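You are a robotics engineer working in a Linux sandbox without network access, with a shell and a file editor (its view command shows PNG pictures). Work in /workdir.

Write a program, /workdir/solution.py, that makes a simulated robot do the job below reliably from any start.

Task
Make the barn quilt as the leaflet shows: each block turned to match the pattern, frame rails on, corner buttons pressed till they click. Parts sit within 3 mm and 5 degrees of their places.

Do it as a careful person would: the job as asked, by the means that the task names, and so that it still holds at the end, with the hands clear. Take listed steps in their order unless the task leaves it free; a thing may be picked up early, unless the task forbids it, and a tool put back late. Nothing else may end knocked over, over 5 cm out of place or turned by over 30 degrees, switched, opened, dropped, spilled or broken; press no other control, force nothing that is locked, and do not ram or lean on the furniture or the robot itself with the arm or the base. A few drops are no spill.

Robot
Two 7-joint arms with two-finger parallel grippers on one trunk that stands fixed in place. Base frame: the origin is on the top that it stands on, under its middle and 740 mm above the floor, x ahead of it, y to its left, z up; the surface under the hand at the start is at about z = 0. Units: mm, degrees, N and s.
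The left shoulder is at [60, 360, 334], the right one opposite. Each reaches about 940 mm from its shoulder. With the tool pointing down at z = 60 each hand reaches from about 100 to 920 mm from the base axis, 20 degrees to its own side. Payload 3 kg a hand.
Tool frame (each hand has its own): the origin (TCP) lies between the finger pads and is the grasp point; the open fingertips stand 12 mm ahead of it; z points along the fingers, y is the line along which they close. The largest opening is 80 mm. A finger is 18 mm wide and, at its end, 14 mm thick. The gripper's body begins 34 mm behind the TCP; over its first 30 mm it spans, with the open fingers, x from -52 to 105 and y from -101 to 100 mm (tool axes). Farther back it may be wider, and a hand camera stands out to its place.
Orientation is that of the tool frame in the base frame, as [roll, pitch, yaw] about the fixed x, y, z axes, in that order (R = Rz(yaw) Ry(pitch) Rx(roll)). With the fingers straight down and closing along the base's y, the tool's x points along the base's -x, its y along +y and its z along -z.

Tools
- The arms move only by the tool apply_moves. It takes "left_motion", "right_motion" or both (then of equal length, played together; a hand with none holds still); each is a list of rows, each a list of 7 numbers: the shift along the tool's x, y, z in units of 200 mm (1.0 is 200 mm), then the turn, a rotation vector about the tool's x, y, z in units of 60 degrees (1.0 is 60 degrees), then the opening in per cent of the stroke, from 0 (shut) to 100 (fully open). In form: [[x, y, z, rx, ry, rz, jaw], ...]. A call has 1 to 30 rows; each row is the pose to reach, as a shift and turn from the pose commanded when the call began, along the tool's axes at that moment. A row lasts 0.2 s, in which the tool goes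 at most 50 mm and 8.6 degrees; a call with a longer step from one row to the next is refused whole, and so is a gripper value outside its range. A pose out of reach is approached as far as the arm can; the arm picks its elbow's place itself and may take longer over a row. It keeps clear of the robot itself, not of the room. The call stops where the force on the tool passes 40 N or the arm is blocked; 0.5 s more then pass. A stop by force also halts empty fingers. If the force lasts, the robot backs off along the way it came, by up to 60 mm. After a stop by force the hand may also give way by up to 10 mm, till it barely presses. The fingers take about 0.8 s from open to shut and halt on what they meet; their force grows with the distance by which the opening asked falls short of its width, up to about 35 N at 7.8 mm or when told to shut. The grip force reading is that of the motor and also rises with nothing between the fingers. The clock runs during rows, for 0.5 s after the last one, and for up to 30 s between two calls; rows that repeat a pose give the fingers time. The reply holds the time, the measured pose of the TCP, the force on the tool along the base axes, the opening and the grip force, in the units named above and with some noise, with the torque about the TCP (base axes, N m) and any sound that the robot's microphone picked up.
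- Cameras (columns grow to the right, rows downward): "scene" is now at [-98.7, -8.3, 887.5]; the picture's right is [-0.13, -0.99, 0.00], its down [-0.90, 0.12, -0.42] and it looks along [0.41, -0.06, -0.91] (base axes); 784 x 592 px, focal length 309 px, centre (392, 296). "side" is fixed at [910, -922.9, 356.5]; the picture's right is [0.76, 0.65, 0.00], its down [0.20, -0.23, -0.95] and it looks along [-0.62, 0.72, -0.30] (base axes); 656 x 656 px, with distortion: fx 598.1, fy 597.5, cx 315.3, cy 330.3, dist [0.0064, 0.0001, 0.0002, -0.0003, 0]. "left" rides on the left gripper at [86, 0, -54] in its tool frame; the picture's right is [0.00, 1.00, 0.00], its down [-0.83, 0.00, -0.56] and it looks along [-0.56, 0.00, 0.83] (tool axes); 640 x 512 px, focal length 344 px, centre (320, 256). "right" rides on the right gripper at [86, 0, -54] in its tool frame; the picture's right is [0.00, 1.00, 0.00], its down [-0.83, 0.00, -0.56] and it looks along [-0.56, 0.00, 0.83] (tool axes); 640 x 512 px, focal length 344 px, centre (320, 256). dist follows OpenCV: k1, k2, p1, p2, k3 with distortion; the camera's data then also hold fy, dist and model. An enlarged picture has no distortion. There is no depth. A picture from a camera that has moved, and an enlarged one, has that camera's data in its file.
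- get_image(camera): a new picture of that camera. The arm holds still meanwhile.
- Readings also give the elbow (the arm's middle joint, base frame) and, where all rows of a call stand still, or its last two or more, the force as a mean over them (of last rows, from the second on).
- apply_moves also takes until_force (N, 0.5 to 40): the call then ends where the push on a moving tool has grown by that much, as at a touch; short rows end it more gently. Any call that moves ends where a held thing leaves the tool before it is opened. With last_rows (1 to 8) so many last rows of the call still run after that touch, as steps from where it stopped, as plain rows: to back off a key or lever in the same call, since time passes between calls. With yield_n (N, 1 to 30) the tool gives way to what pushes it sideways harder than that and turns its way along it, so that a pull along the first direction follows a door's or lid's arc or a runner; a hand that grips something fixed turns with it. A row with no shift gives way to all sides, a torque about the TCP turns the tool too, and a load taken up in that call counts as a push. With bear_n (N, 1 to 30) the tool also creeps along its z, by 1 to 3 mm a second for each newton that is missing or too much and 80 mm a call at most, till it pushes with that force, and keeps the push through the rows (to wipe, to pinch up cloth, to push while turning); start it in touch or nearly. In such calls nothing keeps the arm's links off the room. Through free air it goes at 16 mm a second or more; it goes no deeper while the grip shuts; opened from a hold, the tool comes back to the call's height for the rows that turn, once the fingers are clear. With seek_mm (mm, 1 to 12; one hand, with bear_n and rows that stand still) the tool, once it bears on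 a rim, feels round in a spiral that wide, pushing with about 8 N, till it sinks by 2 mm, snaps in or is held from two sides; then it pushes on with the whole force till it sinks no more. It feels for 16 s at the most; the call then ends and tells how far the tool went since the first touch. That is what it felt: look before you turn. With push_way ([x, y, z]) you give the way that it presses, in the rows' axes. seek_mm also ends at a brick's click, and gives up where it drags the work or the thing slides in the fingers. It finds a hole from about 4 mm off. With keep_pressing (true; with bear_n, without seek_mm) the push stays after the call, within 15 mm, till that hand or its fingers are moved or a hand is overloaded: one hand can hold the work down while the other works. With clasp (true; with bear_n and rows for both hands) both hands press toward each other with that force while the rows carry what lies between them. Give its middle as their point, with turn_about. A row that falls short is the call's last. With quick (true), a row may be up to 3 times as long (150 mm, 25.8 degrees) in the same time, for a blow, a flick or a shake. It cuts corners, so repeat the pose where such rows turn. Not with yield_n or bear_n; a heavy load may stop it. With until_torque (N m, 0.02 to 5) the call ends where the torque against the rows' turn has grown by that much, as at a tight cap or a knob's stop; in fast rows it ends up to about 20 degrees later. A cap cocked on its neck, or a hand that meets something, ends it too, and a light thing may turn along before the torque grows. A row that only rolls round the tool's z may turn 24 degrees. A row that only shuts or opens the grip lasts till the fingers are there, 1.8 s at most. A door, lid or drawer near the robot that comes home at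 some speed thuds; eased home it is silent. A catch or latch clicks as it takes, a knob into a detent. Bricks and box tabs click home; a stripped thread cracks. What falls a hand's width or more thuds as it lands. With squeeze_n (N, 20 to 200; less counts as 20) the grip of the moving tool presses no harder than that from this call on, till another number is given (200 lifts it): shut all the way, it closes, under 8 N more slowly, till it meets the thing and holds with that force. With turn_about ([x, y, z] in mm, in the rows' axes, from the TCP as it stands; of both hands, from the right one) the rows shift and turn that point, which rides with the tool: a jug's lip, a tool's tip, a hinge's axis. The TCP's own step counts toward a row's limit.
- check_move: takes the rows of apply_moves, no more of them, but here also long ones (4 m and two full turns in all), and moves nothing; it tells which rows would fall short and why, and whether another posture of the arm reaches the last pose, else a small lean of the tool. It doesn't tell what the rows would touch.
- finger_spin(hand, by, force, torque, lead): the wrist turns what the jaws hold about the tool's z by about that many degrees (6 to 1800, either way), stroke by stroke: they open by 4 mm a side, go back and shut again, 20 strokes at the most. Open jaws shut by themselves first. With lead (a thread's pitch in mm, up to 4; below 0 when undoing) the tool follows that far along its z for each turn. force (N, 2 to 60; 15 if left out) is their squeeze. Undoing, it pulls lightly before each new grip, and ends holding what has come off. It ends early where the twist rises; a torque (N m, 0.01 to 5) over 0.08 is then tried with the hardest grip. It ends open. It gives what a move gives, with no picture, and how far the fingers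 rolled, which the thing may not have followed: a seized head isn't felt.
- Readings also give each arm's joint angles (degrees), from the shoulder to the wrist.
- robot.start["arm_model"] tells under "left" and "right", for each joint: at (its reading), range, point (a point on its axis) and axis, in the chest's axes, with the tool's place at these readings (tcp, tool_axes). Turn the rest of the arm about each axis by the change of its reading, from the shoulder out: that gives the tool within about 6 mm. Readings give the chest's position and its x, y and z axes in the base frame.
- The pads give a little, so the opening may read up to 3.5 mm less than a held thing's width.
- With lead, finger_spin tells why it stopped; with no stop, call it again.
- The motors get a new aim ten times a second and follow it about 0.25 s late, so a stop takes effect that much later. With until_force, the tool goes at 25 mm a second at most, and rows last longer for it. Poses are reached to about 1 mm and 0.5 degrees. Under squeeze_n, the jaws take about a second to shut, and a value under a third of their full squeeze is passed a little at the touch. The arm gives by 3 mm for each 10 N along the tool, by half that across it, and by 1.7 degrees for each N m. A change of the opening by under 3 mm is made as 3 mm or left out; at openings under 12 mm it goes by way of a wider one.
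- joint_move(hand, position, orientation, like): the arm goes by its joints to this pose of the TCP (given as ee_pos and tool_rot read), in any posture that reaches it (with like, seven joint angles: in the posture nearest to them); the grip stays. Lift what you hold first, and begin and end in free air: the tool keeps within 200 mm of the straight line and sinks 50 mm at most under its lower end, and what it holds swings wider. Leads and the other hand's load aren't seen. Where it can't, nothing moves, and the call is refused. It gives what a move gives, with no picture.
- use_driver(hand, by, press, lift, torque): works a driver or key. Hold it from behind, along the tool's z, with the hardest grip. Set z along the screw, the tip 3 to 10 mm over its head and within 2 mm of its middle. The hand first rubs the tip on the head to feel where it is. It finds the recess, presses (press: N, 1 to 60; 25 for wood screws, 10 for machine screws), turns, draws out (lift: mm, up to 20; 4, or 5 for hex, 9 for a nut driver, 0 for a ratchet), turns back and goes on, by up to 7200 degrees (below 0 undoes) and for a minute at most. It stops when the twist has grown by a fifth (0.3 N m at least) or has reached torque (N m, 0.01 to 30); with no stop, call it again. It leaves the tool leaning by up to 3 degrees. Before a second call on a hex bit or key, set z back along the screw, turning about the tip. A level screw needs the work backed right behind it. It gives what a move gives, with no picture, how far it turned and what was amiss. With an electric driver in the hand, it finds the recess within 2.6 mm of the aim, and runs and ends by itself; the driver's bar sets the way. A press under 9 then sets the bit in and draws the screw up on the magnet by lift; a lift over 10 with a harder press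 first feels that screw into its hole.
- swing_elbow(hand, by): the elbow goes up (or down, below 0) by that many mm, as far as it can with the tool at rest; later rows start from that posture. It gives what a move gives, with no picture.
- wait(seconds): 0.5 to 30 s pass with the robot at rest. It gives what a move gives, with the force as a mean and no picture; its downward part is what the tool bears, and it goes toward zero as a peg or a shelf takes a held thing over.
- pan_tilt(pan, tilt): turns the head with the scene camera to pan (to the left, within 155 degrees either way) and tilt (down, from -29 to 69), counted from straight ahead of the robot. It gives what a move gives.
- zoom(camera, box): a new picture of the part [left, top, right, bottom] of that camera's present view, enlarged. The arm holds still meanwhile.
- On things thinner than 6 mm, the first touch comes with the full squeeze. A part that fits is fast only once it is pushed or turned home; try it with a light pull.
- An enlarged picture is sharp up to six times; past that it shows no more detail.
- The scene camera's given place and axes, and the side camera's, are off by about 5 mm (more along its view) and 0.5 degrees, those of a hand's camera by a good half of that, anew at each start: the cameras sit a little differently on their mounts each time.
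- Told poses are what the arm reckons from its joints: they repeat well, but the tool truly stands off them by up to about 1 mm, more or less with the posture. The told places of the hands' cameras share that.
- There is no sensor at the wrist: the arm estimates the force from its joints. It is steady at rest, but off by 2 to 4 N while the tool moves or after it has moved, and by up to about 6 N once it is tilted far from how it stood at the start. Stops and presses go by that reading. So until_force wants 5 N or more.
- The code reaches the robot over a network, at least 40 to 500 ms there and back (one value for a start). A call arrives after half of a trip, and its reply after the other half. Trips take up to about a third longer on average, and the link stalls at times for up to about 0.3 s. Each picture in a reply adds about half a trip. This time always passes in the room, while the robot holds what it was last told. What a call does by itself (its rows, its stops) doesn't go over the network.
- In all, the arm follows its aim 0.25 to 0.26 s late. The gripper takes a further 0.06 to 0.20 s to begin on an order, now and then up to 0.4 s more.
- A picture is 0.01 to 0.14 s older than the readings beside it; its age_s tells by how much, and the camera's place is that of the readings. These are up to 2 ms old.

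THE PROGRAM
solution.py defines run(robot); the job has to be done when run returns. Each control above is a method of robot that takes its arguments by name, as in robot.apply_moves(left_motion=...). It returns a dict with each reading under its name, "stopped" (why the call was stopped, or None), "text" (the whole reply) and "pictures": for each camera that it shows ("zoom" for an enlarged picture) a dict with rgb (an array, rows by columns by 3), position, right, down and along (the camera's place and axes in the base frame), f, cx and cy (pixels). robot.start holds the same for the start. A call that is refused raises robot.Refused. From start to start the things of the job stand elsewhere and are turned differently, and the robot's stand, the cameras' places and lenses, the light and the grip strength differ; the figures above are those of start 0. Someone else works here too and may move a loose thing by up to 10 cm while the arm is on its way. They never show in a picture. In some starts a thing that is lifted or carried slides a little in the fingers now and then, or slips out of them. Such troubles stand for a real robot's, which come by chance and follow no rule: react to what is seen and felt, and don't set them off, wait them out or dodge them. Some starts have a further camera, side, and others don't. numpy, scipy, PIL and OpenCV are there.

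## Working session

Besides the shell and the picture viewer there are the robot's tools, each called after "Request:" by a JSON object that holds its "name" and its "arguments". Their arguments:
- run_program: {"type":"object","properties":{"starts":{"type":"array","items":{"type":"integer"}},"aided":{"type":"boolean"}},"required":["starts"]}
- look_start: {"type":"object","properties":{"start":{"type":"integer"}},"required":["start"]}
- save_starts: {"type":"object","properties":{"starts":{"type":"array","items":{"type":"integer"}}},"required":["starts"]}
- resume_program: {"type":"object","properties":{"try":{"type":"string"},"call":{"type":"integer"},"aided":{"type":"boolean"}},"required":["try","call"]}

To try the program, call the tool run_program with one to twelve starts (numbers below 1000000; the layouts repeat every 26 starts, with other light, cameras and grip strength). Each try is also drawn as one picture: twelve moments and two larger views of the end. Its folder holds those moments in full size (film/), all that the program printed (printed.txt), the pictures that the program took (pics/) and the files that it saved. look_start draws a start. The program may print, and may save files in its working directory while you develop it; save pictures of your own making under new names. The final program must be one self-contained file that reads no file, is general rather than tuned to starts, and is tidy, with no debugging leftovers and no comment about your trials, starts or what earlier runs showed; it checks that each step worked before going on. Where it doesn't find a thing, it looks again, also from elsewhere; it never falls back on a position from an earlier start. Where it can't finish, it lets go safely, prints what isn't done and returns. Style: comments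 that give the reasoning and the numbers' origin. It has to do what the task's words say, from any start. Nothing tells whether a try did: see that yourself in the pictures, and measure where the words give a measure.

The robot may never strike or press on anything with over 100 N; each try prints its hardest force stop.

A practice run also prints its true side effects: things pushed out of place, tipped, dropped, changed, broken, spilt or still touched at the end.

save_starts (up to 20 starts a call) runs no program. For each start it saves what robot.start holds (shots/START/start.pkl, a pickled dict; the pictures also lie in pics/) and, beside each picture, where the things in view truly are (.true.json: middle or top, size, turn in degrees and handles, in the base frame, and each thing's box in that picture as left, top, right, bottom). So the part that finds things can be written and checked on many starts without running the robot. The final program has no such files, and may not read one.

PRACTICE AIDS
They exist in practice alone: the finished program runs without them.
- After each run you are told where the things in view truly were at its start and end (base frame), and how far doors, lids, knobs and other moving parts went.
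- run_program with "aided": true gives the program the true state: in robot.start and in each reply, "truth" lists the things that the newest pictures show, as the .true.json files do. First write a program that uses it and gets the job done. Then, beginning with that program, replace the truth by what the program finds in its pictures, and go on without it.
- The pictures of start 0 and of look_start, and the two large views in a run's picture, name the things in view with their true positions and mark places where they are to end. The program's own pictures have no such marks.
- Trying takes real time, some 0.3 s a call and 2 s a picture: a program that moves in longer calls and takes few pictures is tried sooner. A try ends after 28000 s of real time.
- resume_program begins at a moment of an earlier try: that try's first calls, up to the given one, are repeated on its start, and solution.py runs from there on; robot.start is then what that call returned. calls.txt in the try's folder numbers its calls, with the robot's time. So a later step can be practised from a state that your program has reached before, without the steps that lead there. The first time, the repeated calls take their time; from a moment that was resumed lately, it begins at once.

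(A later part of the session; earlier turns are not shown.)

```bash
cd /workdir && cat src/e_room.py src/f_plan.py
```

```text
# ---------------------------------------------------------------------------------- the room

# The leaflet is an A3 sheet leaning back at 62 degrees on a foot; its frame has the origin in
# the middle of the lower edge and x toward the wall.
LEAFLET_HALF, LEAFLET_BACK, LEAFLET_TOP, LEAFLET_FOOT = 210.0, 140.0, 270.0, 195.0
SLOPE = np.array([LEAFLET_BACK, 0, LEAFLET_TOP])
LEAFLET_SOLID = np.vstack([lattice([0], np.linspace(-LEAFLET_HALF, LEAFLET_HALF, 9), [0]) + share * edge
                           for share in np.linspace(0, 1, 7) for edge in (SLOPE, np.array([LEAFLET_FOOT, 0, 0]))])
# The head's mast as the cameras show it: a round foot, a plate across it and a leaning pole.
MAST_FOOT_RADIUS, MAST_FOOT_TOP = 50.0, 42.0
PLATE_MIDDLE, PLATE_HALF = np.array([-14.0, 0, 92]), np.array([86.0, 28, 10])
POLE_FOOT, POLE_AXIS, POLE_RADIUS = np.array([11.0, 0, 0]), np.array([-0.158, 0, 0.987]), 18.0
# The robot keeps its hands out of a cylinder of this radius and height round each arm's base.
BASE_RADIUS, BASE_TOP = 112.0, 158.0


def outside(*distances):
    """The distance from a solid, given those from its faces, which stand square to each other."""
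    return np.sqrt(sum(np.maximum(d, 0) ** 2 for d in distances)) + np.minimum(np.max(distances, 0), 0)


def ball_gaps(points, centres, radii):
    """How far each point is from the nearest of the balls."""
    squares = (points ** 2).sum(-1)[..., None] - 2 * points @ np.swapaxes(centres, -1, -2) + (centres ** 2).sum(-1)[..., None, :]
    return (np.sqrt(np.maximum(squares, 0)) - radii).min(-1)


def hide_robot(view, postures, own=None):
    """Hide the mast and the arms; of the hand that carries the camera only the fingers show."""
    view.hide(circle(MAST_FOOT_RADIUS + 5, 0, MAST_FOOT_TOP + 5))
    view.hide(circle(40, MAST_FOOT_TOP, 105))
    view.hide(PLATE_MIDDLE + lattice(*[(-1, 1)] * 3) * (PLATE_HALF + 5))
    pole = POLE_FOOT + np.arange(100, 790, 25)[:, None] * POLE_AXIS
    view.hide((pole[:, None] + circle(POLE_RADIUS + 5, 0, sides=8)).reshape(-1, 3))
    for hand, q in postures.items():
        frames = link_frames(hand, q)
        shown = BALL_LINK < (5 if hand == own else 9)
        view.hide_balls(ball_centres(frames)[shown], BALL_RADIUS[shown] + 6)
        if hand != own:
            view.hide(apply(frames[8], finger_points(STROKE + 10)))


def hide_fingers(view, opening):
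    """Hide the camera's own fingers, with 1.5 mm to spare and more while its mount is in doubt."""
    spare = 1.5 if view.camera.calibrated else 6.0
    tool = view.told @ inverse(CAMERA)
    pad = lattice((-FINGER_HALF - spare, FINGER_HALF + spare), (-spare - 1.5, FINGER_THICK + spare), (FINGERTIP + spare, -10))
    root = np.r_[pad[pad[:, 2] < 0] * [1, 1, 0.3], lattice((-11 - spare, 13 + spare), (5 - spare, 40 + spare), (-30, -45))]
    for side, piece in itertools.product((1, -1), (pad, root)):
        view.hide(apply(tool, (piece + [0, opening / 2, 0]) * [1, side, 1]))


class Room:
    """The things that stay: the table, the wall behind it, the leaflet and other clutter."""

    def __init__(self, view):
        self.table, self.half = self.find_table(view)
        self.leaflet = self.find_leaflet(view)
        self.clutter = np.zeros((0, 3))

    def find_clutter(self, view):
        """With the kit hidden in the view: what covers the table both at its surface and 50 mm
        up is some tall thing.  It is kept as the middles of a layer of balls."""
        nodes, tall = grid_over(self.area(25), 8.0)
        for z in (0, 50):
            other = ~np.isin(view.labels_at(nodes + [0, 0, z]), (TABLE, UNSEEN))
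            tall &= cv2.blur(np.float32(other), (5, 5)) > 0.55
        self.clutter = nodes[::3, ::3][opened(tall, 4)[::3, ::3] > 0] + [0, 0, 70]

    def area(self, margin=0.0):
        return apply(self.table, box_corners(*(self.half - margin), 0))[:, :2]

    @staticmethod
    def find_table(view):
        """The rectangle round the table's colour that lies along most of its visible border.
        Its x axis points across it, to the wall."""
        nodes, _ = grid_over(np.array([(-700, -1100), (1200, 1000)]), 6.0)
        labels = view.labels_at(nodes)
        _, patches, sizes, _ = cv2.connectedComponentsWithStats(opened(labels == TABLE, 5))
        table = (patches > 0) & (sizes[patches, cv2.CC_STAT_AREA] > 300)
        if table.sum() < 5000:
            raise Setback("the table is not to be seen")
        rim = table & (cv2.erode(np.uint8(table), np.ones((3, 3))) == 0)
        true_edge = cv2.dilate(np.uint8((labels != TABLE) & (labels != UNSEEN)), np.ones((3, 3)))[rim] > 0
        yaws = np.arange(-45, 45, 0.5)
        turned = apply(turn(2, -yaws), nodes[rim])[..., :2]
        low, high = turned.min(1, keepdims=True), turned.max(1, keepdims=True)
        k = np.exp(-np.minimum(turned - low, high - turned).min(2) / 8)[:, true_edge].sum(1).argmax()
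        middle, half = (low + high)[k, 0] / 2, (high - low)[k, 0] / 2
        T = turn(2, yaws[k]) @ shift(*middle)
        return (T, half) if half[0] < half[1] else (T @ turn(2, -np.copysign(90, yaws[k])), half[::-1])

    def find_leaflet(self, view):
        """The sheet's white border with table beside it and below it; it stands near the wall."""
        across = np.linspace(-1, 1, 15)[:, None] * [0, LEAFLET_HALF - 7, 0]
        sides = np.vstack([share * SLOPE + [[0, -1, 0], [0, 1, 0]] * np.array(LEAFLET_HALF) for share in np.linspace(0.05, 0.5, 8)])
        border = np.r_[across + 0.035 * SLOPE, sides * [1, 0.97, 1]]
        beside = np.r_[across - [9, 0, 0], sides * [1, 1.04, 1]]
        table = np.r_[votes(len(border), white=1.0, table=-1.0), votes(len(beside), white=-0.5, table=1.0)]
        wall = self.half[0]
        centres = apply(self.table, lattice(np.arange(wall - 380, wall - 120, 9), np.arange(-350, 350, 12), [0]))
        yaws = yaw_of(self.table) + np.arange(-24, 25, 3.0)
        for _ in range(2):      # a coarse and a fine search; the fine one takes the middle of the best
            scores, best = best_turns(view, np.r_[border, beside], table, centres, yaws)
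            top = scores >= scores.max() - 0.01
            found = flat(*centres[top, :2].mean(0), best[top].mean())
            centres = apply(found, lattice(np.arange(-12, 13, 2), np.arange(-21, 22, 3), [0]))
            yaws = yaw_of(found) + np.arange(-3, 3.1, 0.5)
        if scores.max() < 0.3:
            raise Setback("the leaflet is not to be seen")
        return found

    def clearance(self, points):
        """How far points are from these things and the mast, beyond a margin for each of them
        that covers the doubt of its place."""
        x, y, z = np.moveaxis(points, -1, 0)
        wall = self.half[0] - (points - self.table[:3, 3]) @ self.table[:3, 0] - 30
        u, v, _ = np.moveaxis((points - self.leaflet[:3, 3]) @ self.leaflet[:3, :3], -1, 0)
        front = np.maximum((z * LEAFLET_BACK - u * LEAFLET_TOP) / np.linalg.norm(SLOPE), z - LEAFLET_TOP)
        leaflet = outside(front, np.abs(v) - LEAFLET_HALF) - 15
        foot = outside(np.hypot(x, y) - MAST_FOOT_RADIUS, z - MAST_FOOT_TOP) - 3
        plate = outside(*np.moveaxis(np.abs(points - PLATE_MIDDLE) - PLATE_HALF, -1, 0)) - 4
        pole = np.hypot(y, (points - POLE_FOOT) @ np.cross(POLE_AXIS, [0, 1, 0])) - POLE_RADIUS - 16
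        gaps = [wall, leaflet, foot, plate, pole]
        if len(self.clutter):
            gaps.append(ball_gaps(points, self.clutter, 60.0))
        return np.min(gaps, 0)


# ------------------------------------------------------------------------------------ motion

HOVER = 30.0          # this far above a grasp the fingertips clear even an upright button
FREE_AIR = 55.0       # moves by the joints keep the whole hand above this height
MOVING, WRIST = BALL_LINK >= 2, BALL_LINK >= 6
SHOULDER, LIMB = (BALL_LINK >= 1) & (BALL_LINK <= 3), (BALL_LINK >= 3) & (BALL_LINK <= 7)
BASE_CENTRES = np.vstack([BALL_CENTRE[BALL_LINK == 0] + [*at, 0] for at in SHOULDERS.values()])
BASE_RADII = np.tile(BALL_RADIUS[BALL_LINK == 0], 2)
# The robot's own check lets the hand camera come 14 mm nearer to a base than its ball would.
KEPT_OFF = (BALL_RADIUS - 14 * (np.arange(len(BALL_RADIUS)) == CAMERA_BALL))[WRIST]
AJAR = 30.0           # the opening of an empty hand on its way
EMPTY_HAND, EMPTY_FINGERS = hand_points(AJAR), finger_points(AJAR)[::4]
JOINT_EFFORT = np.array([1, 1, 1, 1, 0.6, 0.6, 0.3])


def effort(q, other):
    """How far apart postures are, in degrees; the joints of the wrist move less of the arm."""
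    return np.linalg.norm((q - other) * JOINT_EFFORT, axis=-1)


class Ground:
    """The heights of what lies on the table, on a 1 mm grid; each thing is grown by 2 mm."""
    CORNER, SIZE = np.array([-800, -1200]), np.array([2100, 2400])

    def __init__(self, solids):
        self.heights, self.top = np.zeros(self.SIZE, np.uint8), 0
        for points in sorted(solids, key=lambda points: points[:, 2].max()):
            hull = cv2.convexHull(self.cells(points)[:, ::-1].copy())
            self.top = int(round(points[:, 2].max()))
            cv2.fillConvexPoly(self.heights, hull, self.top)
            cv2.polylines(self.heights, [hull], True, self.top, 3)

    def cells(self, points):
        return np.clip(np.rint(points[..., :2] - self.CORNER), 0, self.SIZE - 1).astype(np.int32)

    def headroom(self, T, points):
        """How far the lowest of the points stays above the ground, at each of the poses T."""
        points = apply(T, points)
        i, j = np.moveaxis(self.cells(points), -1, 0)
        return (points[..., 2] - self.heights[i, j]).min(-1)


class Motion:
    """Where one arm can go while the other stands in a given posture.  A load is a set of points
    in the tool frame: the fingers and what they hold."""

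    def __init__(self, hand, room, other_posture, refused):
        self.hand, self.room, self.refused = hand, room, refused
        frames = link_frames(OTHER[hand], other_posture)
        self.other = np.r_[ball_centres(frames), [frames[8, :3, 3]]], np.r_[BALL_RADIUS, 50]

    def gaps(self, q, load):
        """What is left of each margin in postures q; the margins cover the model's errors."""
        frames = link_frames(self.hand, q)
        balls, tool = ball_centres(frames), frames[..., 8, :, :]
        moving, wrist, load = balls[..., MOVING, :], balls[..., WRIST, :], apply(tool, load)
        gaps = [np.minimum(self.room.clearance(moving), ball_gaps(moving, *self.other) - 18) - BALL_RADIUS[MOVING],
                ball_gaps(wrist, balls[..., SHOULDER, :], BALL_RADIUS[SHOULDER]) - BALL_RADIUS[WRIST] - 12,
                balls[..., LIMB, 2] - BALL_RADIUS[LIMB] - 45,
                np.minimum(self.room.clearance(load), ball_gaps(load, BASE_CENTRES, BASE_RADII) - 3)]
        for at in SHOULDERS.values():
            gaps.append(outside(np.linalg.norm(wrist[..., :2] - at, axis=-1) - BASE_RADIUS, wrist[..., 2] - BASE_TOP) - KEPT_OFF)
        for T in self.refused:      # poses that the robot could not take, with 10 degrees as 20 mm
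            gaps.append(np.linalg.norm((tool - T)[..., :3, :] * [80, 80, 80, 1], axis=(-1, -2))[..., None] - 20)
        return np.concatenate(gaps, -1)

    def settle(self, guesses, goals, load):
        """The postures that guesses lead to at goal poses, and their awkwardness, which grows
        near a margin or a joint's stop and is infinite where the pose can't be taken."""
        q, arrived = reach(self.hand, guesses, goals, 25)
        clearance, slack = self.gaps(q, load).min(-1), np.minimum(q - LOWEST, HIGHEST - q).min(1)
        cost = np.maximum(15 - clearance, 0) / 5 + np.maximum(6 - slack, 0) / 2
        return q, np.where(arrived & (clearance > 0), cost, np.inf)

    def solve(self, goals, load):
        """The same without guesses; the elbow is swung aside only where that helps much."""
        postures, costs = np.zeros((len(goals), 7)), np.full(len(goals), np.inf)
        for swing in (0, 45, -45):
            todo = np.flatnonzero(costs > 3)
            if len(todo):
                q, cost = self.settle(first_guess(self.hand, goals[todo], swing), goals[todo], load)
                better = cost + abs(swing) / 30 < costs[todo]
                postures[todo[better]], costs[todo[better]] = q[better], cost[better] + abs(swing) / 30
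        return postures, costs

    def descend(self, guesses, ends, load):
        """Settle at the height of a carry over each end pose, then down at it."""
        above, high_cost = self.settle(guesses, shift(z=30) @ ends, load)
        q, cost = self.settle(above, ends, load)
        return q, np.maximum(cost, high_cost)

    def follow(self, q, paths, load):
        """The first of these paths of poses that the arm can follow from posture q, and its
        posture at the end; or None.  Where it starts inside a margin, it may go no deeper."""
        least = np.minimum(self.gaps(q, load) - 2, 0)
        length = max(map(len, paths))
        poses = np.array([path + path[-1:] * (length - len(path)) for path in paths])
        alive, postures = np.arange(len(paths)), np.tile(q, (len(paths), 1))
        for k in range(length):
            moved, arrived = reach(self.hand, postures, poses[alive, k], 6)
            good = arrived & (np.abs(moved - postures).max(1) < 25) & (self.gaps(moved, load) > least).all(1)
            alive, postures = alive[good], moved[good]
            if not len(alive):
                return None
        return paths[alive[0]], postures[0]

    def polar(self, T):
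        x, y = np.moveaxis(T[..., :2, 3] - SHOULDERS[self.hand], -1, 0)
        return np.hypot(x, y), np.degrees(np.arctan2(y, x))

    def way_out(self, q, T, load, lift=HOVER):
        """From a pose near the table straight up by lift, then into free air, slanting off where
        the way up is barred."""
        outward, hover = turn(2, self.polar(T)[1])[:3, :3], shift(z=lift) @ T
        ends = [(0, 0, 70), (50, 0, 50), (100, 0, 35), (-70, 0, 35), (0, 70, 35), (0, -70, 35)]
        return self.follow(q, [along(T, [hover, shift(*outward @ end) @ hover]) for end in ends], load)

    def swung(self, q, A, B):
        """Postures q at poses A, turned by the first and last joints to face poses B.  The last
        joint's range is under a full turn, which decides the way round."""
        q, sweep = q.copy(), self.polar(B)[1] - self.polar(A)[1]
        q[..., 0] += sweep
        q[..., 6] = wrap(q[..., 6] + sweep - heading(B) + heading(A))
        return q

    def arc(self, A, toward, spin):
        """From pose A round the arm's axis to above another pose; the wrist turns by spin."""
        (r0, a0), (r1, a1) = self.polar(A), self.polar(toward)
        count = int(max(np.hypot(r1 - r0, np.radians(a1 - a0) * max(r0, r1)) / 38, abs(a1 - a0 + spin) / 7.5)) + 1
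        share = np.arange(1, count + 1) / count
        poses = turn(2, share * (a1 - a0 + spin)) @ pose((0, 0, A[2, 3]), A[:3, :3])
        azimuth = turn(2, a0 + share * (a1 - a0))
        poses[:, :2, 3] = SHOULDERS[self.hand] + (r0 + share * (r1 - r0))[:, None] * azimuth[:, :2, 0]
        return list(poses)

    def carry(self, q, start, A, B, end, load):
        """Up from start to A, level to B and down to end: directly, or else with the turn of the
        wrist made at some point in the open.  Gives what follow gives."""
        spin = q[6] - self.swung(q, A, B)[6]
        middle = (A[:3, 3] + B[:3, 3]) / 2
        vias = [shift(*middle + offset) for offset in lattice(*[(0, 130, -130, 260, -260)] * 2, [0])]
        vias = sorted((V for V in vias if 260 < self.polar(V)[0] < 680), key=lambda V: gap(A, V) + gap(V, B))
        detours = []
        for via in vias[:10]:
            way = self.arc(A, via, 0)
            way += self.arc(way[-1], via, spin)
            detours.append(way + self.arc(way[-1], B, 0))
        for ways in ([self.arc(A, B, spin)], detours):
            found = ways and self.follow(q, [between(start, A) + way + along(way[-1], [B, end]) for way in ways], load)
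            if found:
                return found
        return None

    def in_free_air(self, q):
        """The gaps of postures for a move by the joints with an empty hand."""
        lowest = apply(tool_at(self.hand, q), EMPTY_HAND)[..., 2].min(-1, keepdims=True)
        return np.concatenate([self.gaps(q, EMPTY_FINGERS), lowest - FREE_AIR], -1)

    def passable(self, A, B, least):
        """Which of the straight moves of the joints from postures A to B keep the least gaps."""
        clear = np.ones(len(A), bool)
        for stride in (20, 3):      # degrees; the coarse pass sorts out most at little cost
            if clear.any():
                start, step = A[clear, None], (B - A)[clear, None]
                shares = np.linspace(0, 1, 3 + int((np.abs(step) * JOINT_EFFORT).max() / stride))
                clear[clear] = (self.in_free_air(start + shares[:, None] * step) > least).all((1, 2))
        return clear

    def stops_between(self, start, goal):
        """Free postures that mix the joints of two others; most have the arm pulled in or up."""
        stops = start + RANDOM.uniform(-0.1, 1.1, (600, 7)) * (goal - start)
        stops[:, :2] += RANDOM.normal((0, -10), (25, 12), (600, 2))
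        stops[150:, [1, 3]] = RANDOM.uniform((-70, -165), (25, -25), (450, 2))
        stops[150:, [2, 4]] *= RANDOM.uniform(0, 1, (450, 1))
        stops[150:, 5] = np.maximum(stops[150:, 1] - stops[150:, 3], 50)
        stops = np.clip(stops, LOWEST, HIGHEST)
        return RANDOM.permutation(stops[self.in_free_air(stops).min(1) > 12])[:200]

    def route(self, start, goal):
        """Postures that lead from start to goal by straight moves of the joints, or None.
        Trees of such moves grow from both ends over a set of stops until they share one."""
        least = np.minimum(self.in_free_air(np.array([start, goal])).min(0) - 2, 0)
        if self.passable(start[None], goal[None], least)[0]:
            return [goal]
        nodes = np.r_[[start, goal], self.stops_between(start, goal)]
        untried = [effort(nodes[:, None], nodes) for _ in range(2)]
        trees = [{0: [0]}, {1: [1]}]      # each stop of a tree with the way to it
        for _ in range(8):
            for tree, efforts in zip(trees, untried):
                inner, outer = np.array(list(tree)), np.setdiff1d(range(len(nodes)), list(tree))
                nearest = inner[efforts[np.ix_(outer, inner)].argmin(1)]
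                efforts[outer, nearest] = np.inf
                clear = self.passable(nodes[nearest], nodes[outer], least)
                tree.update({k: tree[j] + [k] for j, k in zip(nearest[clear], outer[clear])})
            ways = [nodes[trees[0][k] + trees[1][k][-2::-1]] for k in trees[0].keys() & trees[1].keys()]
            if ways:
                return list(min(ways, key=lambda way: (effort(way[:-1], way[1:]) + 40).sum())[1:])
        return None

    def viewpoints(self, target, distance):
        """Postures that show a point a little above the middle of the picture, where the fingers
        don't cover it, with the yaw of each; the least awkward come first."""
        poses = np.array([tool_pose((0, 0, 0), yaw, tilt) for tilt in (10, 30) for yaw in range(0, 360, 20)])
        poses[:, :3, 3] = target - apply(poses @ CAMERA, distance * np.array([[0, -0.1, 1]]))[:, 0]
        postures, costs = self.solve(poses, EMPTY_FINGERS)
        costs += np.repeat([0, 0.5], len(poses) // 2)
        return [(postures[k], heading(poses[k])) for k in np.argsort(costs, kind="stable") if costs[k] < np.inf]


# ------------------------------------------------------------------------------------ grasps

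def grasp_pose(x, y, tip_height, yaw, tilt):
    """The tool over a point with the lowest corner of its fingers at a given height."""
    drop = FINGERTIP * np.cos(np.radians(tilt)) + FINGER_HALF * abs(np.sin(np.radians(tilt)))
    return tool_pose((x, y, tip_height + drop), yaw, tilt)


def part_grasps(part, aside):
    """Tool poses in a part's frame, each with a cost that grows with its oddness.

    On the board a finger ends up over a neighbour, so the depth of the grip is how far the part
    must drop when let go.  With 11.5 mm it is already between its neighbours, and it can still
    slide some way in the fingers.  A lying button is gripped below its widest line.
    To set a part aside, odder grasps will do."""
    frame, half = part.stance()
    square = abs(half[0] - half[1]) < 1
    disc = square and part.kind.round
    depth = 19.0 if part.toppled() else 14.0 if disc else 11.5
    offsets = [0] if disc else [0, 0.43, -0.43] + [0.22, -0.22] * (part.kind is RAIL) + [0.72, -0.72] * aside
    tilts = {0: 0, 15: 1, -12: 2, 30: 3, **({42: 5, 52: 7, -26: 7} if aside else {})}
    for yaw, offset, tilt, shallow in itertools.product(range(0, 360, 30 if disc else 90 if square else 180), offsets, tilts, (0, 4.5)):
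        x, y, _ = turn(2, yaw)[:3, 0] * offset * half[0]
        grasp = grasp_pose(x, y, 2 * half[2] - depth + shallow, yaw, tilt)
        if not (np.abs(apply(grasp, HAND_UNDERSIDE) - [0, 0, half[2]]) < half + 4).all(1).any():
            yield frame @ grasp, tilts[tilt] + 4 * abs(offset) + 1.2 * shallow


def stud_grasps():
    """The board is slid by a stud, best by the middle one; the fingertips stay 2 mm above it."""
    for x, y, yaw, tilt in itertools.product(*[(0, PITCH, -PITCH)] * 2, range(0, 360, 90), (0, 15, 30)):
        yield grasp_pose(x, y, BOARD_TOP + 2, yaw, tilt), tilt / 15 + np.hypot(x, y) / 20


def release_lift(ground, tools, width):
    """How far above these poses the hand must stop so that it can open 1 mm above the ground."""
    return np.maximum(1 - np.minimum(*(ground.headroom(tools, hand_points(width + k)) for k in (0, 10))), 0)


class Plan:
    """How one hand takes a thing of some width and where it brings it.  grasp is the tool in the
    thing's frame, entry the posture in free air from which the hand comes down, and way the poses
    with the thing."""

    def __init__(self, hand, thing, width, grasp, opening, entry, way, goal, place=None):
        self.hand, self.thing, self.width, self.grasp, self.opening = hand, thing, width, grasp, opening
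        self.entry, self.way, self.goal, self.place = entry, way, goal, place
        self.abandoned = False      # once set, one try has been made to bring the thing elsewhere


def picks(motion, ground, T, width, grasps, plays=(20, 12, 7)):
    """Those grasps of a thing at T that have room and reach: (cost, grasp, opening, posture)."""
    poses, costs = (np.array(column) for column in zip(*grasps))
    fits = np.array([ground.headroom(T @ poses, hand_points(width + play)) > 0.5 for play in plays])
    keep = np.flatnonzero(fits.any(0))
    postures, awkward = motion.solve(T @ poses[keep], finger_points(width + plays[0])[::2])
    narrow = fits.argmax(0)
    return [(costs[k] + extra + 2 * narrow[k], poses[k], width + plays[narrow[k]], q)
            for k, q, extra in zip(keep, postures, awkward) if extra < np.inf]


def carry_way(motion, ground, q, part, width, grasp, goal):
    """The way of a part to its release over goal, and the last posture; or None.  It is carried
    just above the tallest thing on the table, so that a slip is a short fall."""
    height = max(ground.top, QUILT_TOP) + 18
    start, end = part.T @ grasp, goal @ grasp
    A, B = (shift(z=height - apply(T, part.kind.corners)[:, 2].min()) @ T @ grasp for T in (part.T, goal))
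    lift = shift(z=release_lift(ground, end, width))
    load = np.r_[finger_points(width + 10)[::2], apply(inverse(grasp), part.kind.foot)]
    return motion.carry(q, start, A, lift @ B if part.toppled() else B, lift @ end, load)


def plan_transfer(motion, ground, parts, goals, aside, posture):
    """The simplest way to bring one of these like parts to one of the goals, which are
    (pose, cost, place), for an arm that now stands in a given posture; or None."""
    width, grasps = 2 * parts[0].stance()[1][1], list(part_grasps(parts[0], aside))
    fingers, tool, takes = finger_points(width + 10)[::2], tool_at(motion.hand, posture), []
    for part in parts:
        for cost, grasp, opening, q in picks(motion, ground, part.T, width, grasps):
            there = gap(part.T @ grasp, tool) < 110 and angle_between(part.T @ grasp, tool) < 6      # no reason to leave
            takes.append((cost + effort(q, posture) / 100 - 1.5 * there, grasp, q, part, opening))
    if not takes:
        return None
    take_costs, take_grasps, take_postures = (np.array(column) for column in list(zip(*takes))[:3])
    goal_poses, goal_costs = (np.array(column) for column in list(zip(*goals))[:2])
    ends = goal_poses[None] @ take_grasps[:, None]
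    lifts = np.array([release_lift(ground, row, width) for row in ends])
    ends[..., 2, 3] += lifts
    costs = take_costs[:, None] + goal_costs + lifts / (1.5 if aside else 6)
    costs[lifts > (60 if parts[0].toppled() else 0.5 if aside else 13.5)] = np.inf
    order, tries = np.argsort(costs, axis=None)[:min(6000, np.isfinite(costs).sum())], 0
    for first in range(0, len(order), 400):
        i, j = np.unravel_index(order[first:first + 400], costs.shape)
        guesses = motion.swung(take_postures[i], tool_at(motion.hand, take_postures[i]), ends[i, j])
        postures, awkward = motion.descend(np.clip(guesses, LOWEST, HIGHEST), ends[i, j], fingers)
        total = costs[i, j] + awkward + effort(postures, take_postures[i]) / 100
        for k in np.argsort(total)[:min(12, np.isfinite(total).sum())]:
            (_, grasp, q, part, opening), (goal, _, place) = takes[i[k]], goals[j[k]]
            entry = motion.way_out(q, part.T @ grasp, finger_points(opening)[::2])
            way = entry and carry_way(motion, ground, q, part, width, grasp, goal)
            if way and motion.way_out(way[1], way[0][-1], fingers):
                return Plan(motion.hand, part, width, grasp, opening, entry[1], way[0], goal, place)
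            tries += 1
        if tries > 60:
            break
    return None


def serves(motion, T, places):
    """Whether the arm has an easy grasp for each of these places of a board at T."""
    for kind in reversed(STEPS):      # the outer places are the first to be out of reach
        wanted = [place.on_board for place in places if place.kind is kind]
        easy = np.array([grasp for grasp, cost in part_grasps(Part(kind, T), False) if cost < 3.1])
        if wanted:
            ends = (shift(z=10) @ T @ np.array(wanted)[:, None] @ easy).reshape(-1, 4, 4)
            _, costs = motion.descend(first_guess(motion.hand, ends, 0), ends, finger_points(2 * kind.half[1] + 10)[::2])
            if (costs.reshape(len(wanted), -1).min(1) > 2).any():
                return False
    return True


def plan_slide(motion, ground, board, goal):
    """How to slide the bare board to a goal by one of its studs; or None.  The studs stand 24 mm
    apart, which leaves a finger 5 mm on each side."""
    takes = picks(motion, ground, board.T, 2 * STUD_HALF, stud_grasps(), plays=(10,))
    for _, grasp, opening, q in sorted(takes, key=lambda take: take[0])[:15]:
        load = finger_points(opening)[::2]
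        entry = motion.way_out(q, board.T @ grasp, load)
        way = entry and motion.follow(q, [[T @ grasp for T in between(board.T, goal, 15, 4)]], load)
        if way and motion.way_out(way[1], way[0][-1], load):
            return Plan(motion.hand, board, 2 * STUD_HALF, grasp, opening, entry[1], way[0], goal)
    return None
```

```bash
cd /workdir && cat src/g_rig.py src/h_map.py
```

```text
# --------------------------------------------------------------------------------- the robot

ROW_UNITS = np.repeat([200.0, np.radians(60)], 3)
# A move by the joints has to stay near the straight line, so long ones are cut into such pieces.
JOINT_STRIDE = np.array([65, 45, 65, 55, 110, 110, 330])


class Rig:
    """The robot's controls and its latest readings, in the terms of this program."""

    def __init__(self, robot):
        self.robot, self.reading = robot, robot.start
        self.cameras = {name: Camera() for name in ("scene", "left", "right")}
        self.openings = {hand: self.width(hand) for hand in SHOULDERS}
        self.refused = {hand: [] for hand in SHOULDERS}      # poses that the robot would not take

    def posture(self, hand):
        return np.array(self.reading[hand + "_joint angles"]) * SIGNS[hand] + ZEROS[hand]

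    def tool(self, hand):
        angles = self.reading[hand + "_tool_rot"]
        return pose(self.reading[hand + "_ee_pos"], Rotation.from_euler("xyz", angles, degrees=True).as_matrix())

    def width(self, hand):
        return self.reading[hand + "_width"]

    def call(self, control, **arguments):
        try:
            self.reading = control(**arguments)
        except self.robot.Refused as refusal:
            raise Setback(f"the robot refused: {refusal}") from None

    def rows(self, hand, poses):
        back, jaw = inverse(self.tool(hand)), float(np.clip(100 * self.openings[hand] / STROKE, 0, 100))
        return {hand + "_motion": [(step_of(back @ T) / ROW_UNITS).tolist() + [jaw] for T in poses]}

    def move(self, hand, waypoints, opening=None, stride=40.0):
        """Straight through the waypoints, in calls that turn the hand by less than half a turn."""
        if opening is not None:
            self.openings[hand] = opening
        while len(waypoints):
            poses = along(self.tool(hand), waypoints, stride)
            poses, waypoints = poses[:22], poses[22:]
            self.call(self.robot.apply_moves, **self.rows(hand, poses))
            if self.reading["stopped"]:
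                raise Setback(f"the {hand} hand was stopped: {self.reading['stopped']}")
            if np.linalg.norm(self.tool(hand)[:3, 3] - poses[-1][:3, 3]) > 6 or angle_between(self.tool(hand), poses[-1]) > 4:
                self.refused[hand].append(min(poses, key=lambda T: np.linalg.norm((T - self.tool(hand))[:3] * [80, 80, 80, 1])))
                raise Setback(f"the {hand} hand fell short of its aim")

    def feel(self, hand, goal, force, stride):
        """Go to a goal unless the push grows by so much on the way; tells whether it did.  The
        arm stops 0.25 s late and gives 3 mm for 10 N, so a touch overshoots by 4 N a mm of stride."""
        poses = between(self.tool(hand), goal, stride)
        for first in range(0, len(poses), 30):
            self.call(self.robot.apply_moves, **self.rows(hand, poses[first:first + 30]), until_force=force)
            if "left the tool" in (self.reading["stopped"] or ""):
                raise Setback(f"the {hand} hand was stopped: {self.reading['stopped']}")
            if self.reading["stopped"]:
                return True
        return False

    def jaws(self, hand, opening):
        self.openings[hand] = opening
        self.call(self.robot.apply_moves, **self.rows(hand, [self.tool(hand)]))
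        return self.width(hand)

    def confirm(self, hand, poses):
        """Have the robot's own control try a way in thought; it knows its limits best."""
        poses = poses[:2] + poses[2:-1][::1 + len(poses) // 27] + poses[-1:]
        short = re.search(r"fall short: rows? (\d+)", self.robot.check_move(**self.rows(hand, poses))["text"])
        if short:
            self.refused[hand].append(poses[min(int(short[1]), len(poses)) - 1])
            raise Setback(f"the {hand} arm can't go the planned way")

    def swing(self, hand, route):
        """Move by the joints through the postures of a route."""
        for goal in route:
            start = self.posture(hand)
            pieces = int((np.abs(goal - start) / JOINT_STRIDE).max()) + 1
            for k in range(pieces):
                self.joint_move(hand, start + (goal - start) * (k + 1) / pieces)

    def joint_move(self, hand, q, halvings=2):
        T = tool_at(hand, q)
        try:
            self.call(self.robot.joint_move, hand=hand, position=T[:3, 3].tolist(), like=((q - ZEROS[hand]) * SIGNS[hand]).tolist(),
                      orientation=Rotation.from_matrix(T[:3, :3]).as_euler("xyz", degrees=True).tolist())
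        except Setback:
            if not halvings:
                self.refused[hand].append(T)
                raise
            self.joint_move(hand, (self.posture(hand) + q) / 2, halvings - 1)
            self.joint_move(hand, q, halvings - 1)
        if self.reading["stopped"] or apart(hand, self.posture(hand), q) > 80:
            raise Setback(f"the {hand} arm did not come to its posture")

    def view(self, picture, name):
        view = View(picture, self.cameras[name])
        hide_robot(view, {hand: self.posture(hand) for hand in SHOULDERS}, name)
        if name in SHOULDERS:
            hide_fingers(view, self.width(name))
        return view

    def look(self, name):
        """A picture from rest: an arm creeps on by half a millimetre after its move has ended."""
        self.call(self.robot.wait, seconds=0.5)
        return self.view(self.robot.get_image(camera=name)["pictures"][name], name)

    def zoom(self, whole, point, radius):
        """The part of the head camera's view that shows the table within radius of a point."""
        local = whole.local(point)
        size = np.array(whole.labels.shape[::-1])
        half = np.minimum(radius * whole.focal / local[2] * size / size[1], size / 2)
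        middle = np.clip(whole.pixels(local), half, size - half)
        box = [int(value) for value in np.r_[middle - half, middle + half]]
        return self.view(self.robot.zoom(camera="scene", box=box)["pictures"]["zoom"], "scene")


# ----------------------------------------------------------------------------------- the map

SIGHT = 330.0      # a hand camera is trusted this far over the table
CLOSE_UP = 0.8     # mm to a pixel: from 275 mm or less, a part is measured well enough to grip it


def colour_share(view, kind, T, colours):
    """The share of a part's visible top that shows these colours; NaN if little of it is in view."""
    labels = view.labels_at(apply(T, kind.top))
    seen = labels != UNSEEN
    return (labels == colours)[seen].mean() if seen.mean() > 0.3 else np.nan


class Map:
    """What is known of the table: the board, the loose parts and where it was seen to be bare."""

    def __init__(self, room):
        self.room, self.board, self.parts = room, Board(np.eye(4)), []
        self.nodes, self.inside = grid_over(room.area(20), 10.0)
        self.surface = np.full(self.inside.shape, UNSEEN)
        self.stale = False      # set when the map has proved wrong

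    def board_solids(self):
        return [apply(self.board.T, solid) for solid in self.board.solids()]

    def ground(self, without=()):
        return Ground(self.board_solids() + [part.corners() for part in self.parts if part not in without])

    def strays(self):
        return [part for part in self.parts if part.astray()]

    def loose(self, kind):
        """The parts of a kind that lie flat on the table with nothing on them."""
        return [part for part in self.parts if part.kind is kind and not any(part.meets(stray) for stray in self.strays())]

    def lacks(self, kind):
        return sum(part.kind is kind for part in self.parts) < len(self.board.open_places(kind))

    def area_near(self, point, radius):
        size, area = cv2.intersectConvexConvex(footprint(self.room.area(15)), footprint(circle(radius, 0) + point))
        return area[:, 0].astype(float) if size > 1000 else self.room.area(15)

    def hide_fixtures(self, view):
        view.hide(apply(self.room.leaflet, LEAFLET_SOLID))

    def survey(self, views):
        """Make the map anew from the head's whole view and enlarged pieces of it.  The pose of
        the board is kept if they agree with it, since a hand camera measures it better."""
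        board, room = self.board, self.room
        fits = [find_board(view, board, room.area(90)) for view in views]
        best = max(filter(None, fits), key=lambda fit: fit.count * fit.share, default=None)
        if best and gap(best.T, board.T) > 4:
            board.T = levelled(best.T)
        elif not best and (not board.seated() or (views[0].labels_at(apply(board.T, BOARD_FACE)) == TABLE).sum() > 8):
            raise Setback("the board is not to be seen")
        self.parts, room.clutter = self.strays(), room.clutter[:0]
        for view in views[1:]:
            self.observe(view, 1500)
        room.find_clutter(views[0].without(self.board_solids() + [part.corners() for part in self.parts if not part.kind.round]))
        self.parts = [part for part in self.parts if room.clearance(part.T[None, :3, 3])[0] > -15]
        self.stale = False

    def track_board(self, view):
        """Measure the board anew if the view shows it.  Gives the fit, with its height, or None."""
        board = self.board
        labels = view.labels_at(apply(board.T, BOARD_FACE))
        if (labels != UNSEEN).sum() < 8 or gap(view.T, board.T) > SIGHT:
            return None
        fit = Fit([view], board.T, board.pieces(view), doubt([4, 4, 1], [0.2, 0.2, 2]))
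        if fit.visible < 30 and (labels == TABLE).sum() < 4:
            return None
        if fit.share < 0.5 or (view.labels_at(apply(fit.T, BOARD_FACE)) == TABLE).sum() > 2:
            fit = find_board(view, board, self.area_near(board.T[:3, 3], 160))
            if not fit or fit.share < 0.5:
                if (labels == TABLE).sum() > 3:
                    self.stale = True
                    raise Setback("the board is not where it was")
                return None
        if fit.spread[:2].max() > 1.5:
            return None
        board.T = levelled(fit.T)
        return fit

    def observe(self, view, radius):
        """Enter the loose parts that a view shows within radius of the camera, and forget those
        in whose place it shows the table.  Gives the parts that it showed."""
        near = self.inside & (np.linalg.norm(self.nodes[..., :2] - view.T[:2, 3], axis=-1) < radius)
        labels = view.labels_at(self.nodes)
        self.surface = np.where(near & (labels != UNSEEN), labels, self.surface)
        self.parts = [part for part in self.parts if not colour_share(view, part.kind, part.T, TABLE) > 0.6]
        area, shown = self.area_near(view.T[:3, 3], radius), []
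        rest = view.without(self.board_solids() + [stray.corners() for stray in self.strays()])
        for kind in STEPS:
            if kind is BUTTON:      # the white patches of the blocks must not pass for buttons
                rest = rest.without([part.corners() for part in self.parts if part.kind.patch is not None])
            for T in find_parts(rest, kind, area):
                part = Part(kind, T, np.linalg.norm(T[:3, 3] - view.T[:3, 3]) / view.focal)
                if not any(part.meets(other) for other in shown) and self.room.clearance(T[None, :3, 3])[0] > -15:
                    shown.append(self.enter(part))
        return shown

    def enter(self, part):
        """A part that is found again keeps its identity, and the sharper of two like measures."""
        met = [other for other in self.parts if part.meets(other) and not other.astray()]
        same = next((other for other in met if other.kind is part.kind and gap(other.T, part.T) < 30), None)
        self.parts = [other for other in self.parts if other is same or other not in met]
        if same is None:
            self.parts.append(part)
            return part
        if part.blur < 1.3 * same.blur or gap(part.T, same.T) > 6 * part.blur:
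            same.T, same.blur = part.kind.nearest_turn(part.T, same.T), part.blur
        return same

    def free_spots(self, part, hand, shunned):
        """Goals for setting a part aside: bare table, clear of everything by a finger's room,
        where the arm that builds (hand) has easy reach; those near the part come first."""
        bare = np.uint8(self.inside & (self.surface == TABLE))
        for points in [apply(self.board.T, SLAB), *shunned] + [other.corners() for other in self.parts]:
            cv2.fillConvexPoly(bare, np.int32(np.rint((footprint(points) - self.nodes[0, 0, :2]) / 10)), 0)
        elbow_room = 10 * cv2.distanceTransform(np.pad(bare, 1), cv2.DIST_L2, 5)[1:-1, 1:-1]
        spots = self.nodes[elbow_room > np.hypot(*part.kind.half) + 35]
        radius = np.linalg.norm(spots[:, :2] - SHOULDERS[hand], axis=1)
        spots = spots[(radius > 310) & (radius < 660) & (self.room.clearance(spots + [0, 0, 100]) > 125)]
        chosen = []
        for spot in spots[np.argsort(np.linalg.norm(spots - part.T[:3, 3], axis=1))]:
            if len(chosen) < 12 and all(np.linalg.norm(spot - other) > 55 for other in chosen):
                chosen.append(spot)
        return [(flat(*spot[:2], yaw_of(part.T) + spin) @ rest, gap(shift(*spot), part.T) / 100 + abs(spin) / 60 + cost, None)
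                for spot in chosen for spin in (0, 50, -50, 100, -100, 150, -150) for rest, cost in part.rests()]

    def news(self, view, kind):
        return with_news(view, kind, self.parts + self.board.seated())

    def add_found(self, part):
        """Enter a part that was found where it fell.  A block or rail may have dropped into one
        of its places; a button there would still lack its click, so it counts as a stray."""
        for place in self.board.open_places(part.kind):
            seat = part.kind.nearest_turn(self.board.T @ place.on_board, part.T)
            if not part.kind.round and np.abs(apply(seat, part.kind.corners) - part.corners()).max() < 3:
                place.filled = True
                return
        if not part.astray():
            part.T = levelled(part.T)
        self.parts.append(part)

    def odd_spots(self, views, kind):
        """Where views from the head show the colours of a kind that no known part accounts for."""
        nodes, inside = grid_over(self.room.area(10), 4.0)
        nodes = nodes + [0, 0, 15]
        odd = np.any([self.news(view, kind).labels_at(nodes) >= NEW for view in views], 0)
        _, patches, sizes, _ = cv2.connectedComponentsWithStats(opened(odd & inside & (self.room.clearance(nodes) > -15), 3))
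        return [nodes[patches == k].mean(0) for k in 1 + np.argsort(-sizes[1:, cv2.CC_STAT_AREA])]

    def blind_spot(self, near):
        """The middle of a patch of table, big enough for a part, that no picture has shown; or None."""
        blind = self.inside & (self.surface == UNSEEN) & (self.room.clearance(self.nodes + [0, 0, 15]) > 0)
        blind &= ball_gaps(self.nodes, BASE_CENTRES, BASE_RADII) > 10
        spots = self.nodes[opened(blind, 3) > 0]
        return spots[np.linalg.norm(spots - near, axis=1).argmin()] if len(spots) else None

    def give_up_on(self, spot):
        self.surface[(np.linalg.norm(self.nodes - spot, axis=-1) < 60) & (self.surface == UNSEEN)] = WOOD
```

```bash
cd /workdir && sed -n 1,300p src/i_job.py
```

```text
# ------------------------------------------------------------------- getting about and looking

# Folded postures to wait in; the first joint is chosen for the table at hand.
FOLDS = np.array([(0, -55, 0, -150, 0, 95, 20), (0, -10, 0, -125, 0, 115, 0)], float)


class Scout:
    """Moves the empty hands and keeps the map.  One arm works at a time; the other is parked."""

    def __init__(self, robot):
        self.rig, self.map = Rig(robot), None
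        self.parking = {}
        self.main = None      # the hand that builds

    def say(self, text):
        print(f"{self.rig.reading['time_s']:.0f} s: {text}")

    def motion(self, hand):
        """The arm's freedom with the other one parked, or as it stands if it has no parking yet."""
        other = self.parking.get(OTHER[hand], self.rig.posture(OTHER[hand]))
        return Motion(hand, self.map.room, other, self.rig.refused[hand])

    def rise(self, hand):
        """Bring a hand that is near the table up into free air."""
        rig = self.rig
        tool = rig.tool(hand)
        lowest = apply(tool, EMPTY_HAND)[:, 2].min()
        if lowest < FREE_AIR + 10:
            lift = max(self.map.ground().top + 5 - lowest, 0)
            way = self.motion(hand).way_out(rig.posture(hand), tool, finger_points(rig.width(hand))[::2], lift)
            rig.move(hand, way[0] if way else [shift(z=lift) @ tool])
        if rig.openings[hand] > AJAR:
            rig.jaws(hand, AJAR)

    def travel(self, hand, q):
        rig = self.rig
        if apart(hand, rig.posture(hand), q) > 8:
            self.park(OTHER[hand])
            self.rise(hand)
            route = self.motion(hand).route(rig.posture(hand), q)
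            if route is None:
                rig.refused[hand].append(tool_at(hand, q))
                raise Setback(f"there is no way for the {hand} arm")
            rig.swing(hand, route)

    def park(self, hand):
        if apart(hand, self.rig.posture(hand), self.parking[hand]) > 80:
            self.rise(hand)
            route = self.motion(hand).route(self.rig.posture(hand), self.parking[hand])
            if route is None:
                raise Setback(f"there is no way for the {hand} arm")
            self.rig.swing(hand, route)

    def choose_parking(self, hand):
        """Park where the arm neither hides the table from the head camera nor stands over it."""
        rig, room, eye = self.rig, self.map.room, self.rig.robot.start["pictures"]["scene"]["position"]
        spots = apply(room.table, lattice(np.linspace(-0.7, 0.6, 12), np.linspace(-0.8, 0.8, 20), [0]) * [*room.half, 0])
        rays = eye + np.linspace(0.1, 1, 20)[:, None] * (spots - eye)[:, None]
        columns = spots[:, None] + lattice([0], [0], (300, 400, 500, 600))

        def cost(q):
            balls = ball_centres(link_frames(hand, q))
            return ((ball_gaps(rays, balls, BALL_RADIUS).min(1) < 0).mean() + abs(q[0] - rig.posture(hand)[0]) / 4000
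                    + (ball_gaps(columns, balls, BALL_RADIUS).min(1) < 100).mean())

        options = np.array([fold + [azimuth, *[0] * 6] for fold in FOLDS for azimuth in range(-150, 151, 25)])
        options = options[self.motion(hand).in_free_air(options).min(1) > 25]
        for q in sorted(options, key=cost):
            route = self.motion(hand).route(rig.posture(hand), q)
            if route:
                rig.swing(hand, route)
                self.parking[hand] = q
                return
        self.parking[hand] = rig.posture(hand)

    def hand_view(self, hand):
        view = self.rig.look(hand)
        self.map.hide_fixtures(view)
        return view

    def look(self, hand):
        """Update the map from a hand camera; gives the things that it showed."""
        view = self.hand_view(hand)
        fit = self.map.track_board(view)
        return self.map.observe(view, SIGHT) + [self.map.board] * bool(fit)

    def views_round(self, hand, point, distance):
        """Views of a point from three sides, as far apart as may be; none if it is out of reach."""
        stands = self.motion(hand).viewpoints(point, distance)[:16]
        trio = max(itertools.combinations(stands, 3), default=(), key=lambda trio: sum(
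            min(abs(wrap(a[1] - b[1])), 100) ** 0.5 for a, b in itertools.combinations(trio, 2)))
        views = []
        for q, _ in sorted(trio, key=lambda stand: stand[0][6]):
            self.travel(hand, q)
            views.append(self.hand_view(hand))
        return views

    def calibrate(self, hand):
        """Find a hand camera's true mount from views of the board, if the hand gets there."""
        camera, board = self.rig.cameras[hand], self.map.board
        views = [] if camera.calibrated else self.views_round(hand, board.T[:3, 3] + [0, 0, STUD_TOP], 215)
        if views and not calibrate(camera, views, board):
            self.map.stale = True
            raise Setback(f"the {hand} camera did not find the board")

    def head_views(self):
        """The whole table from the head, then six enlarged pieces of it, with the arms parked."""
        room = self.map.room
        for hand in SHOULDERS:
            self.park(hand)
        whole = self.rig.look("scene")
        middles = apply(room.table, lattice((-0.4, 0.35), (-0.57, 0, 0.57), [0]) * [*room.half, 0])
        views = [whole] + [self.rig.zoom(whole, middle, 290) for middle in middles]
        for view in views:
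            self.map.hide_fixtures(view)
        return views

    def prepare(self):
        """Clear the view, map the table and calibrate the cameras against the board."""
        rig = self.rig
        if self.map is None:
            self.map = Map(Room(rig.look("scene")))
        for hand in SHOULDERS:
            if hand not in self.parking:      # the hands may start beside the top of the leaflet
                rig.move(hand, [shift(z=max(LEAFLET_TOP + 110 - rig.tool(hand)[2, 3], 1)) @ rig.tool(hand)], opening=AJAR)
                self.choose_parking(hand)
        x, y = self.map.room.table[:2, 3]
        rig.call(rig.robot.pan_tilt, pan=float(np.degrees(np.arctan2(y, x + 100))), tilt=66)
        views = self.head_views()
        self.map.survey(views)
        from_head = self.map.board.T
        main = min(SHOULDERS, key=lambda hand: gap(shift(*SHOULDERS[hand]), from_head))
        self.calibrate(main)
        # The head camera's error of up to 10 mm is much the same all over the table.
        error = self.map.board.T[:3, 3] - from_head[:3, 3]
        if np.linalg.norm(error) < 18:
            rig.cameras["scene"].mount[:3, 3] += error @ views[0].told[:3, :3]
            self.map.survey(views)
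        self.main = main

    def hands_for(self, point):
        """The hands in the order in which to send them to a point; the builder has a head start."""
        return sorted(SHOULDERS, key=lambda hand: np.linalg.norm(point[:2] - SHOULDERS[hand]) - 200 * (hand == self.main))

    def find_near(self, kind, point):
        """Look closely for a part that is not on the map, however it lies; tells whether one is there."""
        point = np.r_[point[:2], 15]
        for hand in self.hands_for(point):
            self.calibrate(hand)
            views = self.views_round(hand, point, 250)
            if views:
                T = find_stray([self.map.news(view, kind) for view in views], kind, self.map.area_near(point, 150))
                print("stray", kind.name, T is not None and (T[:3, 3], lean_of(T), yaw_of(T)))
                if T is not None:
                    self.map.add_found(Part(kind, T, 250 / views[0].focal))
                for view in views:
                    self.map.observe(view, SIGHT)
                return T is not None
        return False

    def search(self, kind):
        """Look until every part of a kind is accounted for: from the head, then with a hand at
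        whatever has its colours and wherever the head can't see."""
        views = self.head_views()
        self.map.survey(views)
        for spot in self.map.odd_spots(views[1:], kind)[:4]:
            if self.map.lacks(kind):
                self.find_near(kind, spot)
        for _ in range(12):
            spot = self.map.blind_spot(self.map.board.T[:3, 3])
            if spot is None or not self.map.lacks(kind):
                break
            self.map.give_up_on(spot)
            for hand in self.hands_for(spot):
                stands = [q for q, _ in self.motion(hand).viewpoints(spot, 260)[:8]]
                if stands:
                    self.travel(hand, min(stands, key=lambda q: effort(q, self.rig.posture(hand))))
                    self.look(hand)
                    break


# --------------------------------------------------------------------- taking and setting down

OVER_QUILT = QUILT_TOP + 3      # the last look at a held part has its underside this high


class Handler(Scout):
    """Takes things and sets them down, and checks each stage of that."""

    def __init__(self, robot):
        super().__init__(robot)
        self.holding = None      # the plan whose thing the fingers have closed on
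        self.in_doubt = None     # the part that has left the map and is not yet known to be down

    def take(self, make_plan):
        """Go to the thing of a plan, measure it from near by and grip it.  make_plan gives the
        best plan for what is known at the time.  Gives the plan that was followed, or None."""
        rig, plan = self.rig, make_plan()
        if plan is None:
            return None
        hand = plan.hand
        self.calibrate(hand)
        for _ in range(3):
            self.travel(hand, plan.entry)
            self.look(hand)
            plan = make_plan()
            if plan is None:
                return None
            if apart(hand, plan.entry, rig.posture(hand)) < 25:
                break
        else:
            self.travel(hand, plan.entry)
        thing, before = plan.thing, plan.thing.T
        rig.jaws(hand, plan.opening)
        rig.move(hand, [shift(z=HOVER) @ before @ plan.grasp])
        # Someone may have moved it meanwhile, so it is measured once more just before the grip.
        there = thing in self.look(hand) or thing in self.map.parts and thing.blur < CLOSE_UP
        if not there or gap(thing.T, before) > 5 or angle_between(thing.T, before) > 8:
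            raise Setback("the thing is not where it was")
        grip = thing.T @ plan.grasp
        if self.map.ground([thing]).headroom(grip, hand_points(plan.opening - 3)) < -1:
            raise Setback("there is no room for the fingers")
        rig.confirm(hand, [grip] + plan.way)
        if gap(rig.tool(hand), grip) > 1.5:
            rig.move(hand, [shift(z=HOVER) @ grip])
        if thing in self.map.parts:
            self.map.parts.remove(thing)
            self.in_doubt = thing
        if rig.feel(hand, grip, 8, 4.0):
            rig.refused[hand].append(grip)
            raise Setback("the fingers met something on the way down")
        self.holding = plan
        rig.jaws(hand, 0)
        self.check_grip()
        return plan

    def gripping(self):
        """The pads give, so the opening may read up to 3.5 mm under the width of what is held."""
        return -4 < self.rig.width(self.holding.hand) - self.holding.width < 2

    def check_grip(self):
        if not self.gripping():
            raise Setback("the fingers don't hold what they should")

    def held_pose(self):
        return self.rig.tool(self.holding.hand) @ inverse(self.holding.grasp)

    def measure_held(self):
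        """Correct the grasp to what the hand camera shows; gives the board's fit in the same
        picture, or None.  The pads fix a part across them; between them it can slide and pitch."""
        plan = self.holding
        kind, view, guess = plan.thing.kind, self.rig.look(plan.hand), self.held_pose()
        self.check_grip()
        axes = np.kron(np.eye(2), turn(2, heading(plan.grasp))[:3, :3])
        fit, slid = (Fit([view], guess, kind.pieces, axes @ prior @ axes.T, spans) for prior, spans in (
            (doubt([1, 1, 0.7], [0.5, 0.3, 0.5]), (2.5, 1.5)), (doubt([4, 1, 4], [0.7, 4, 0.7]), (9, 4, 1.5))))
        print("held counts", fit.count, slid.count, fit.visible, step_of(inverse(fit.T) @ slid.T) * [1, 1, 1, 57, 57, 57])
        if slid.count > 1.15 * fit.count + 2:      # stray edges must not pass for a slide
            fit = slid
        if fit.share > 0.3:      # else it has no outline against its background, and touch must tell
            plan.grasp = inverse(fit.T) @ self.rig.tool(plan.hand)
        view.hide(apply(self.held_pose(), kind.corners * [1.06, 1.06, 1]))
        self.map.hide_fixtures(view)
        return self.map.track_board(view)

    def let_go(self, height):
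        """Open by 5 mm a side, which the neighbours leave room for, and go up by so much."""
        plan = self.holding
        if self.in_doubt:
            self.in_doubt.T = self.held_pose()
        self.rig.jaws(plan.hand, min(max(self.rig.width(plan.hand), plan.width - 1) + 11, STROKE))
        self.holding = None
        self.rig.move(plan.hand, [shift(z=height) @ self.rig.tool(plan.hand)])

    def way_to(self, goal):
        """A new way for the held part from where it is, or None."""
        plan, hand = self.holding, self.holding.hand
        found = carry_way(self.motion(hand), self.map.ground(), self.rig.posture(hand),
                          Part(plan.thing.kind, self.held_pose()), plan.width, plan.grasp, goal)
        return found and found[0]

    def carry(self, way):
        """Follow a way up to where it goes straight down."""
        last = min(k for k, T in enumerate(way) if gap(T, way[-1]) < 0.5 and angle_between(T, way[-1]) < 0.5)
        self.rig.move(self.holding.hand, way[:last + 1], stride=20)
        self.check_grip()

    def set_aside(self, goal, way):
        rig, plan = self.rig, self.holding
        part = plan.thing
        self.carry(way)
        if not part.toppled():
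            self.measure_held()
        end = goal @ plan.grasp
        end = shift(z=release_lift(self.map.ground(), end, plan.width)) @ end
        rig.move(plan.hand, [shift(z=OVER_QUILT) @ end])
        rig.feel(plan.hand, end, 8, 2.5)
        self.check_grip()
```

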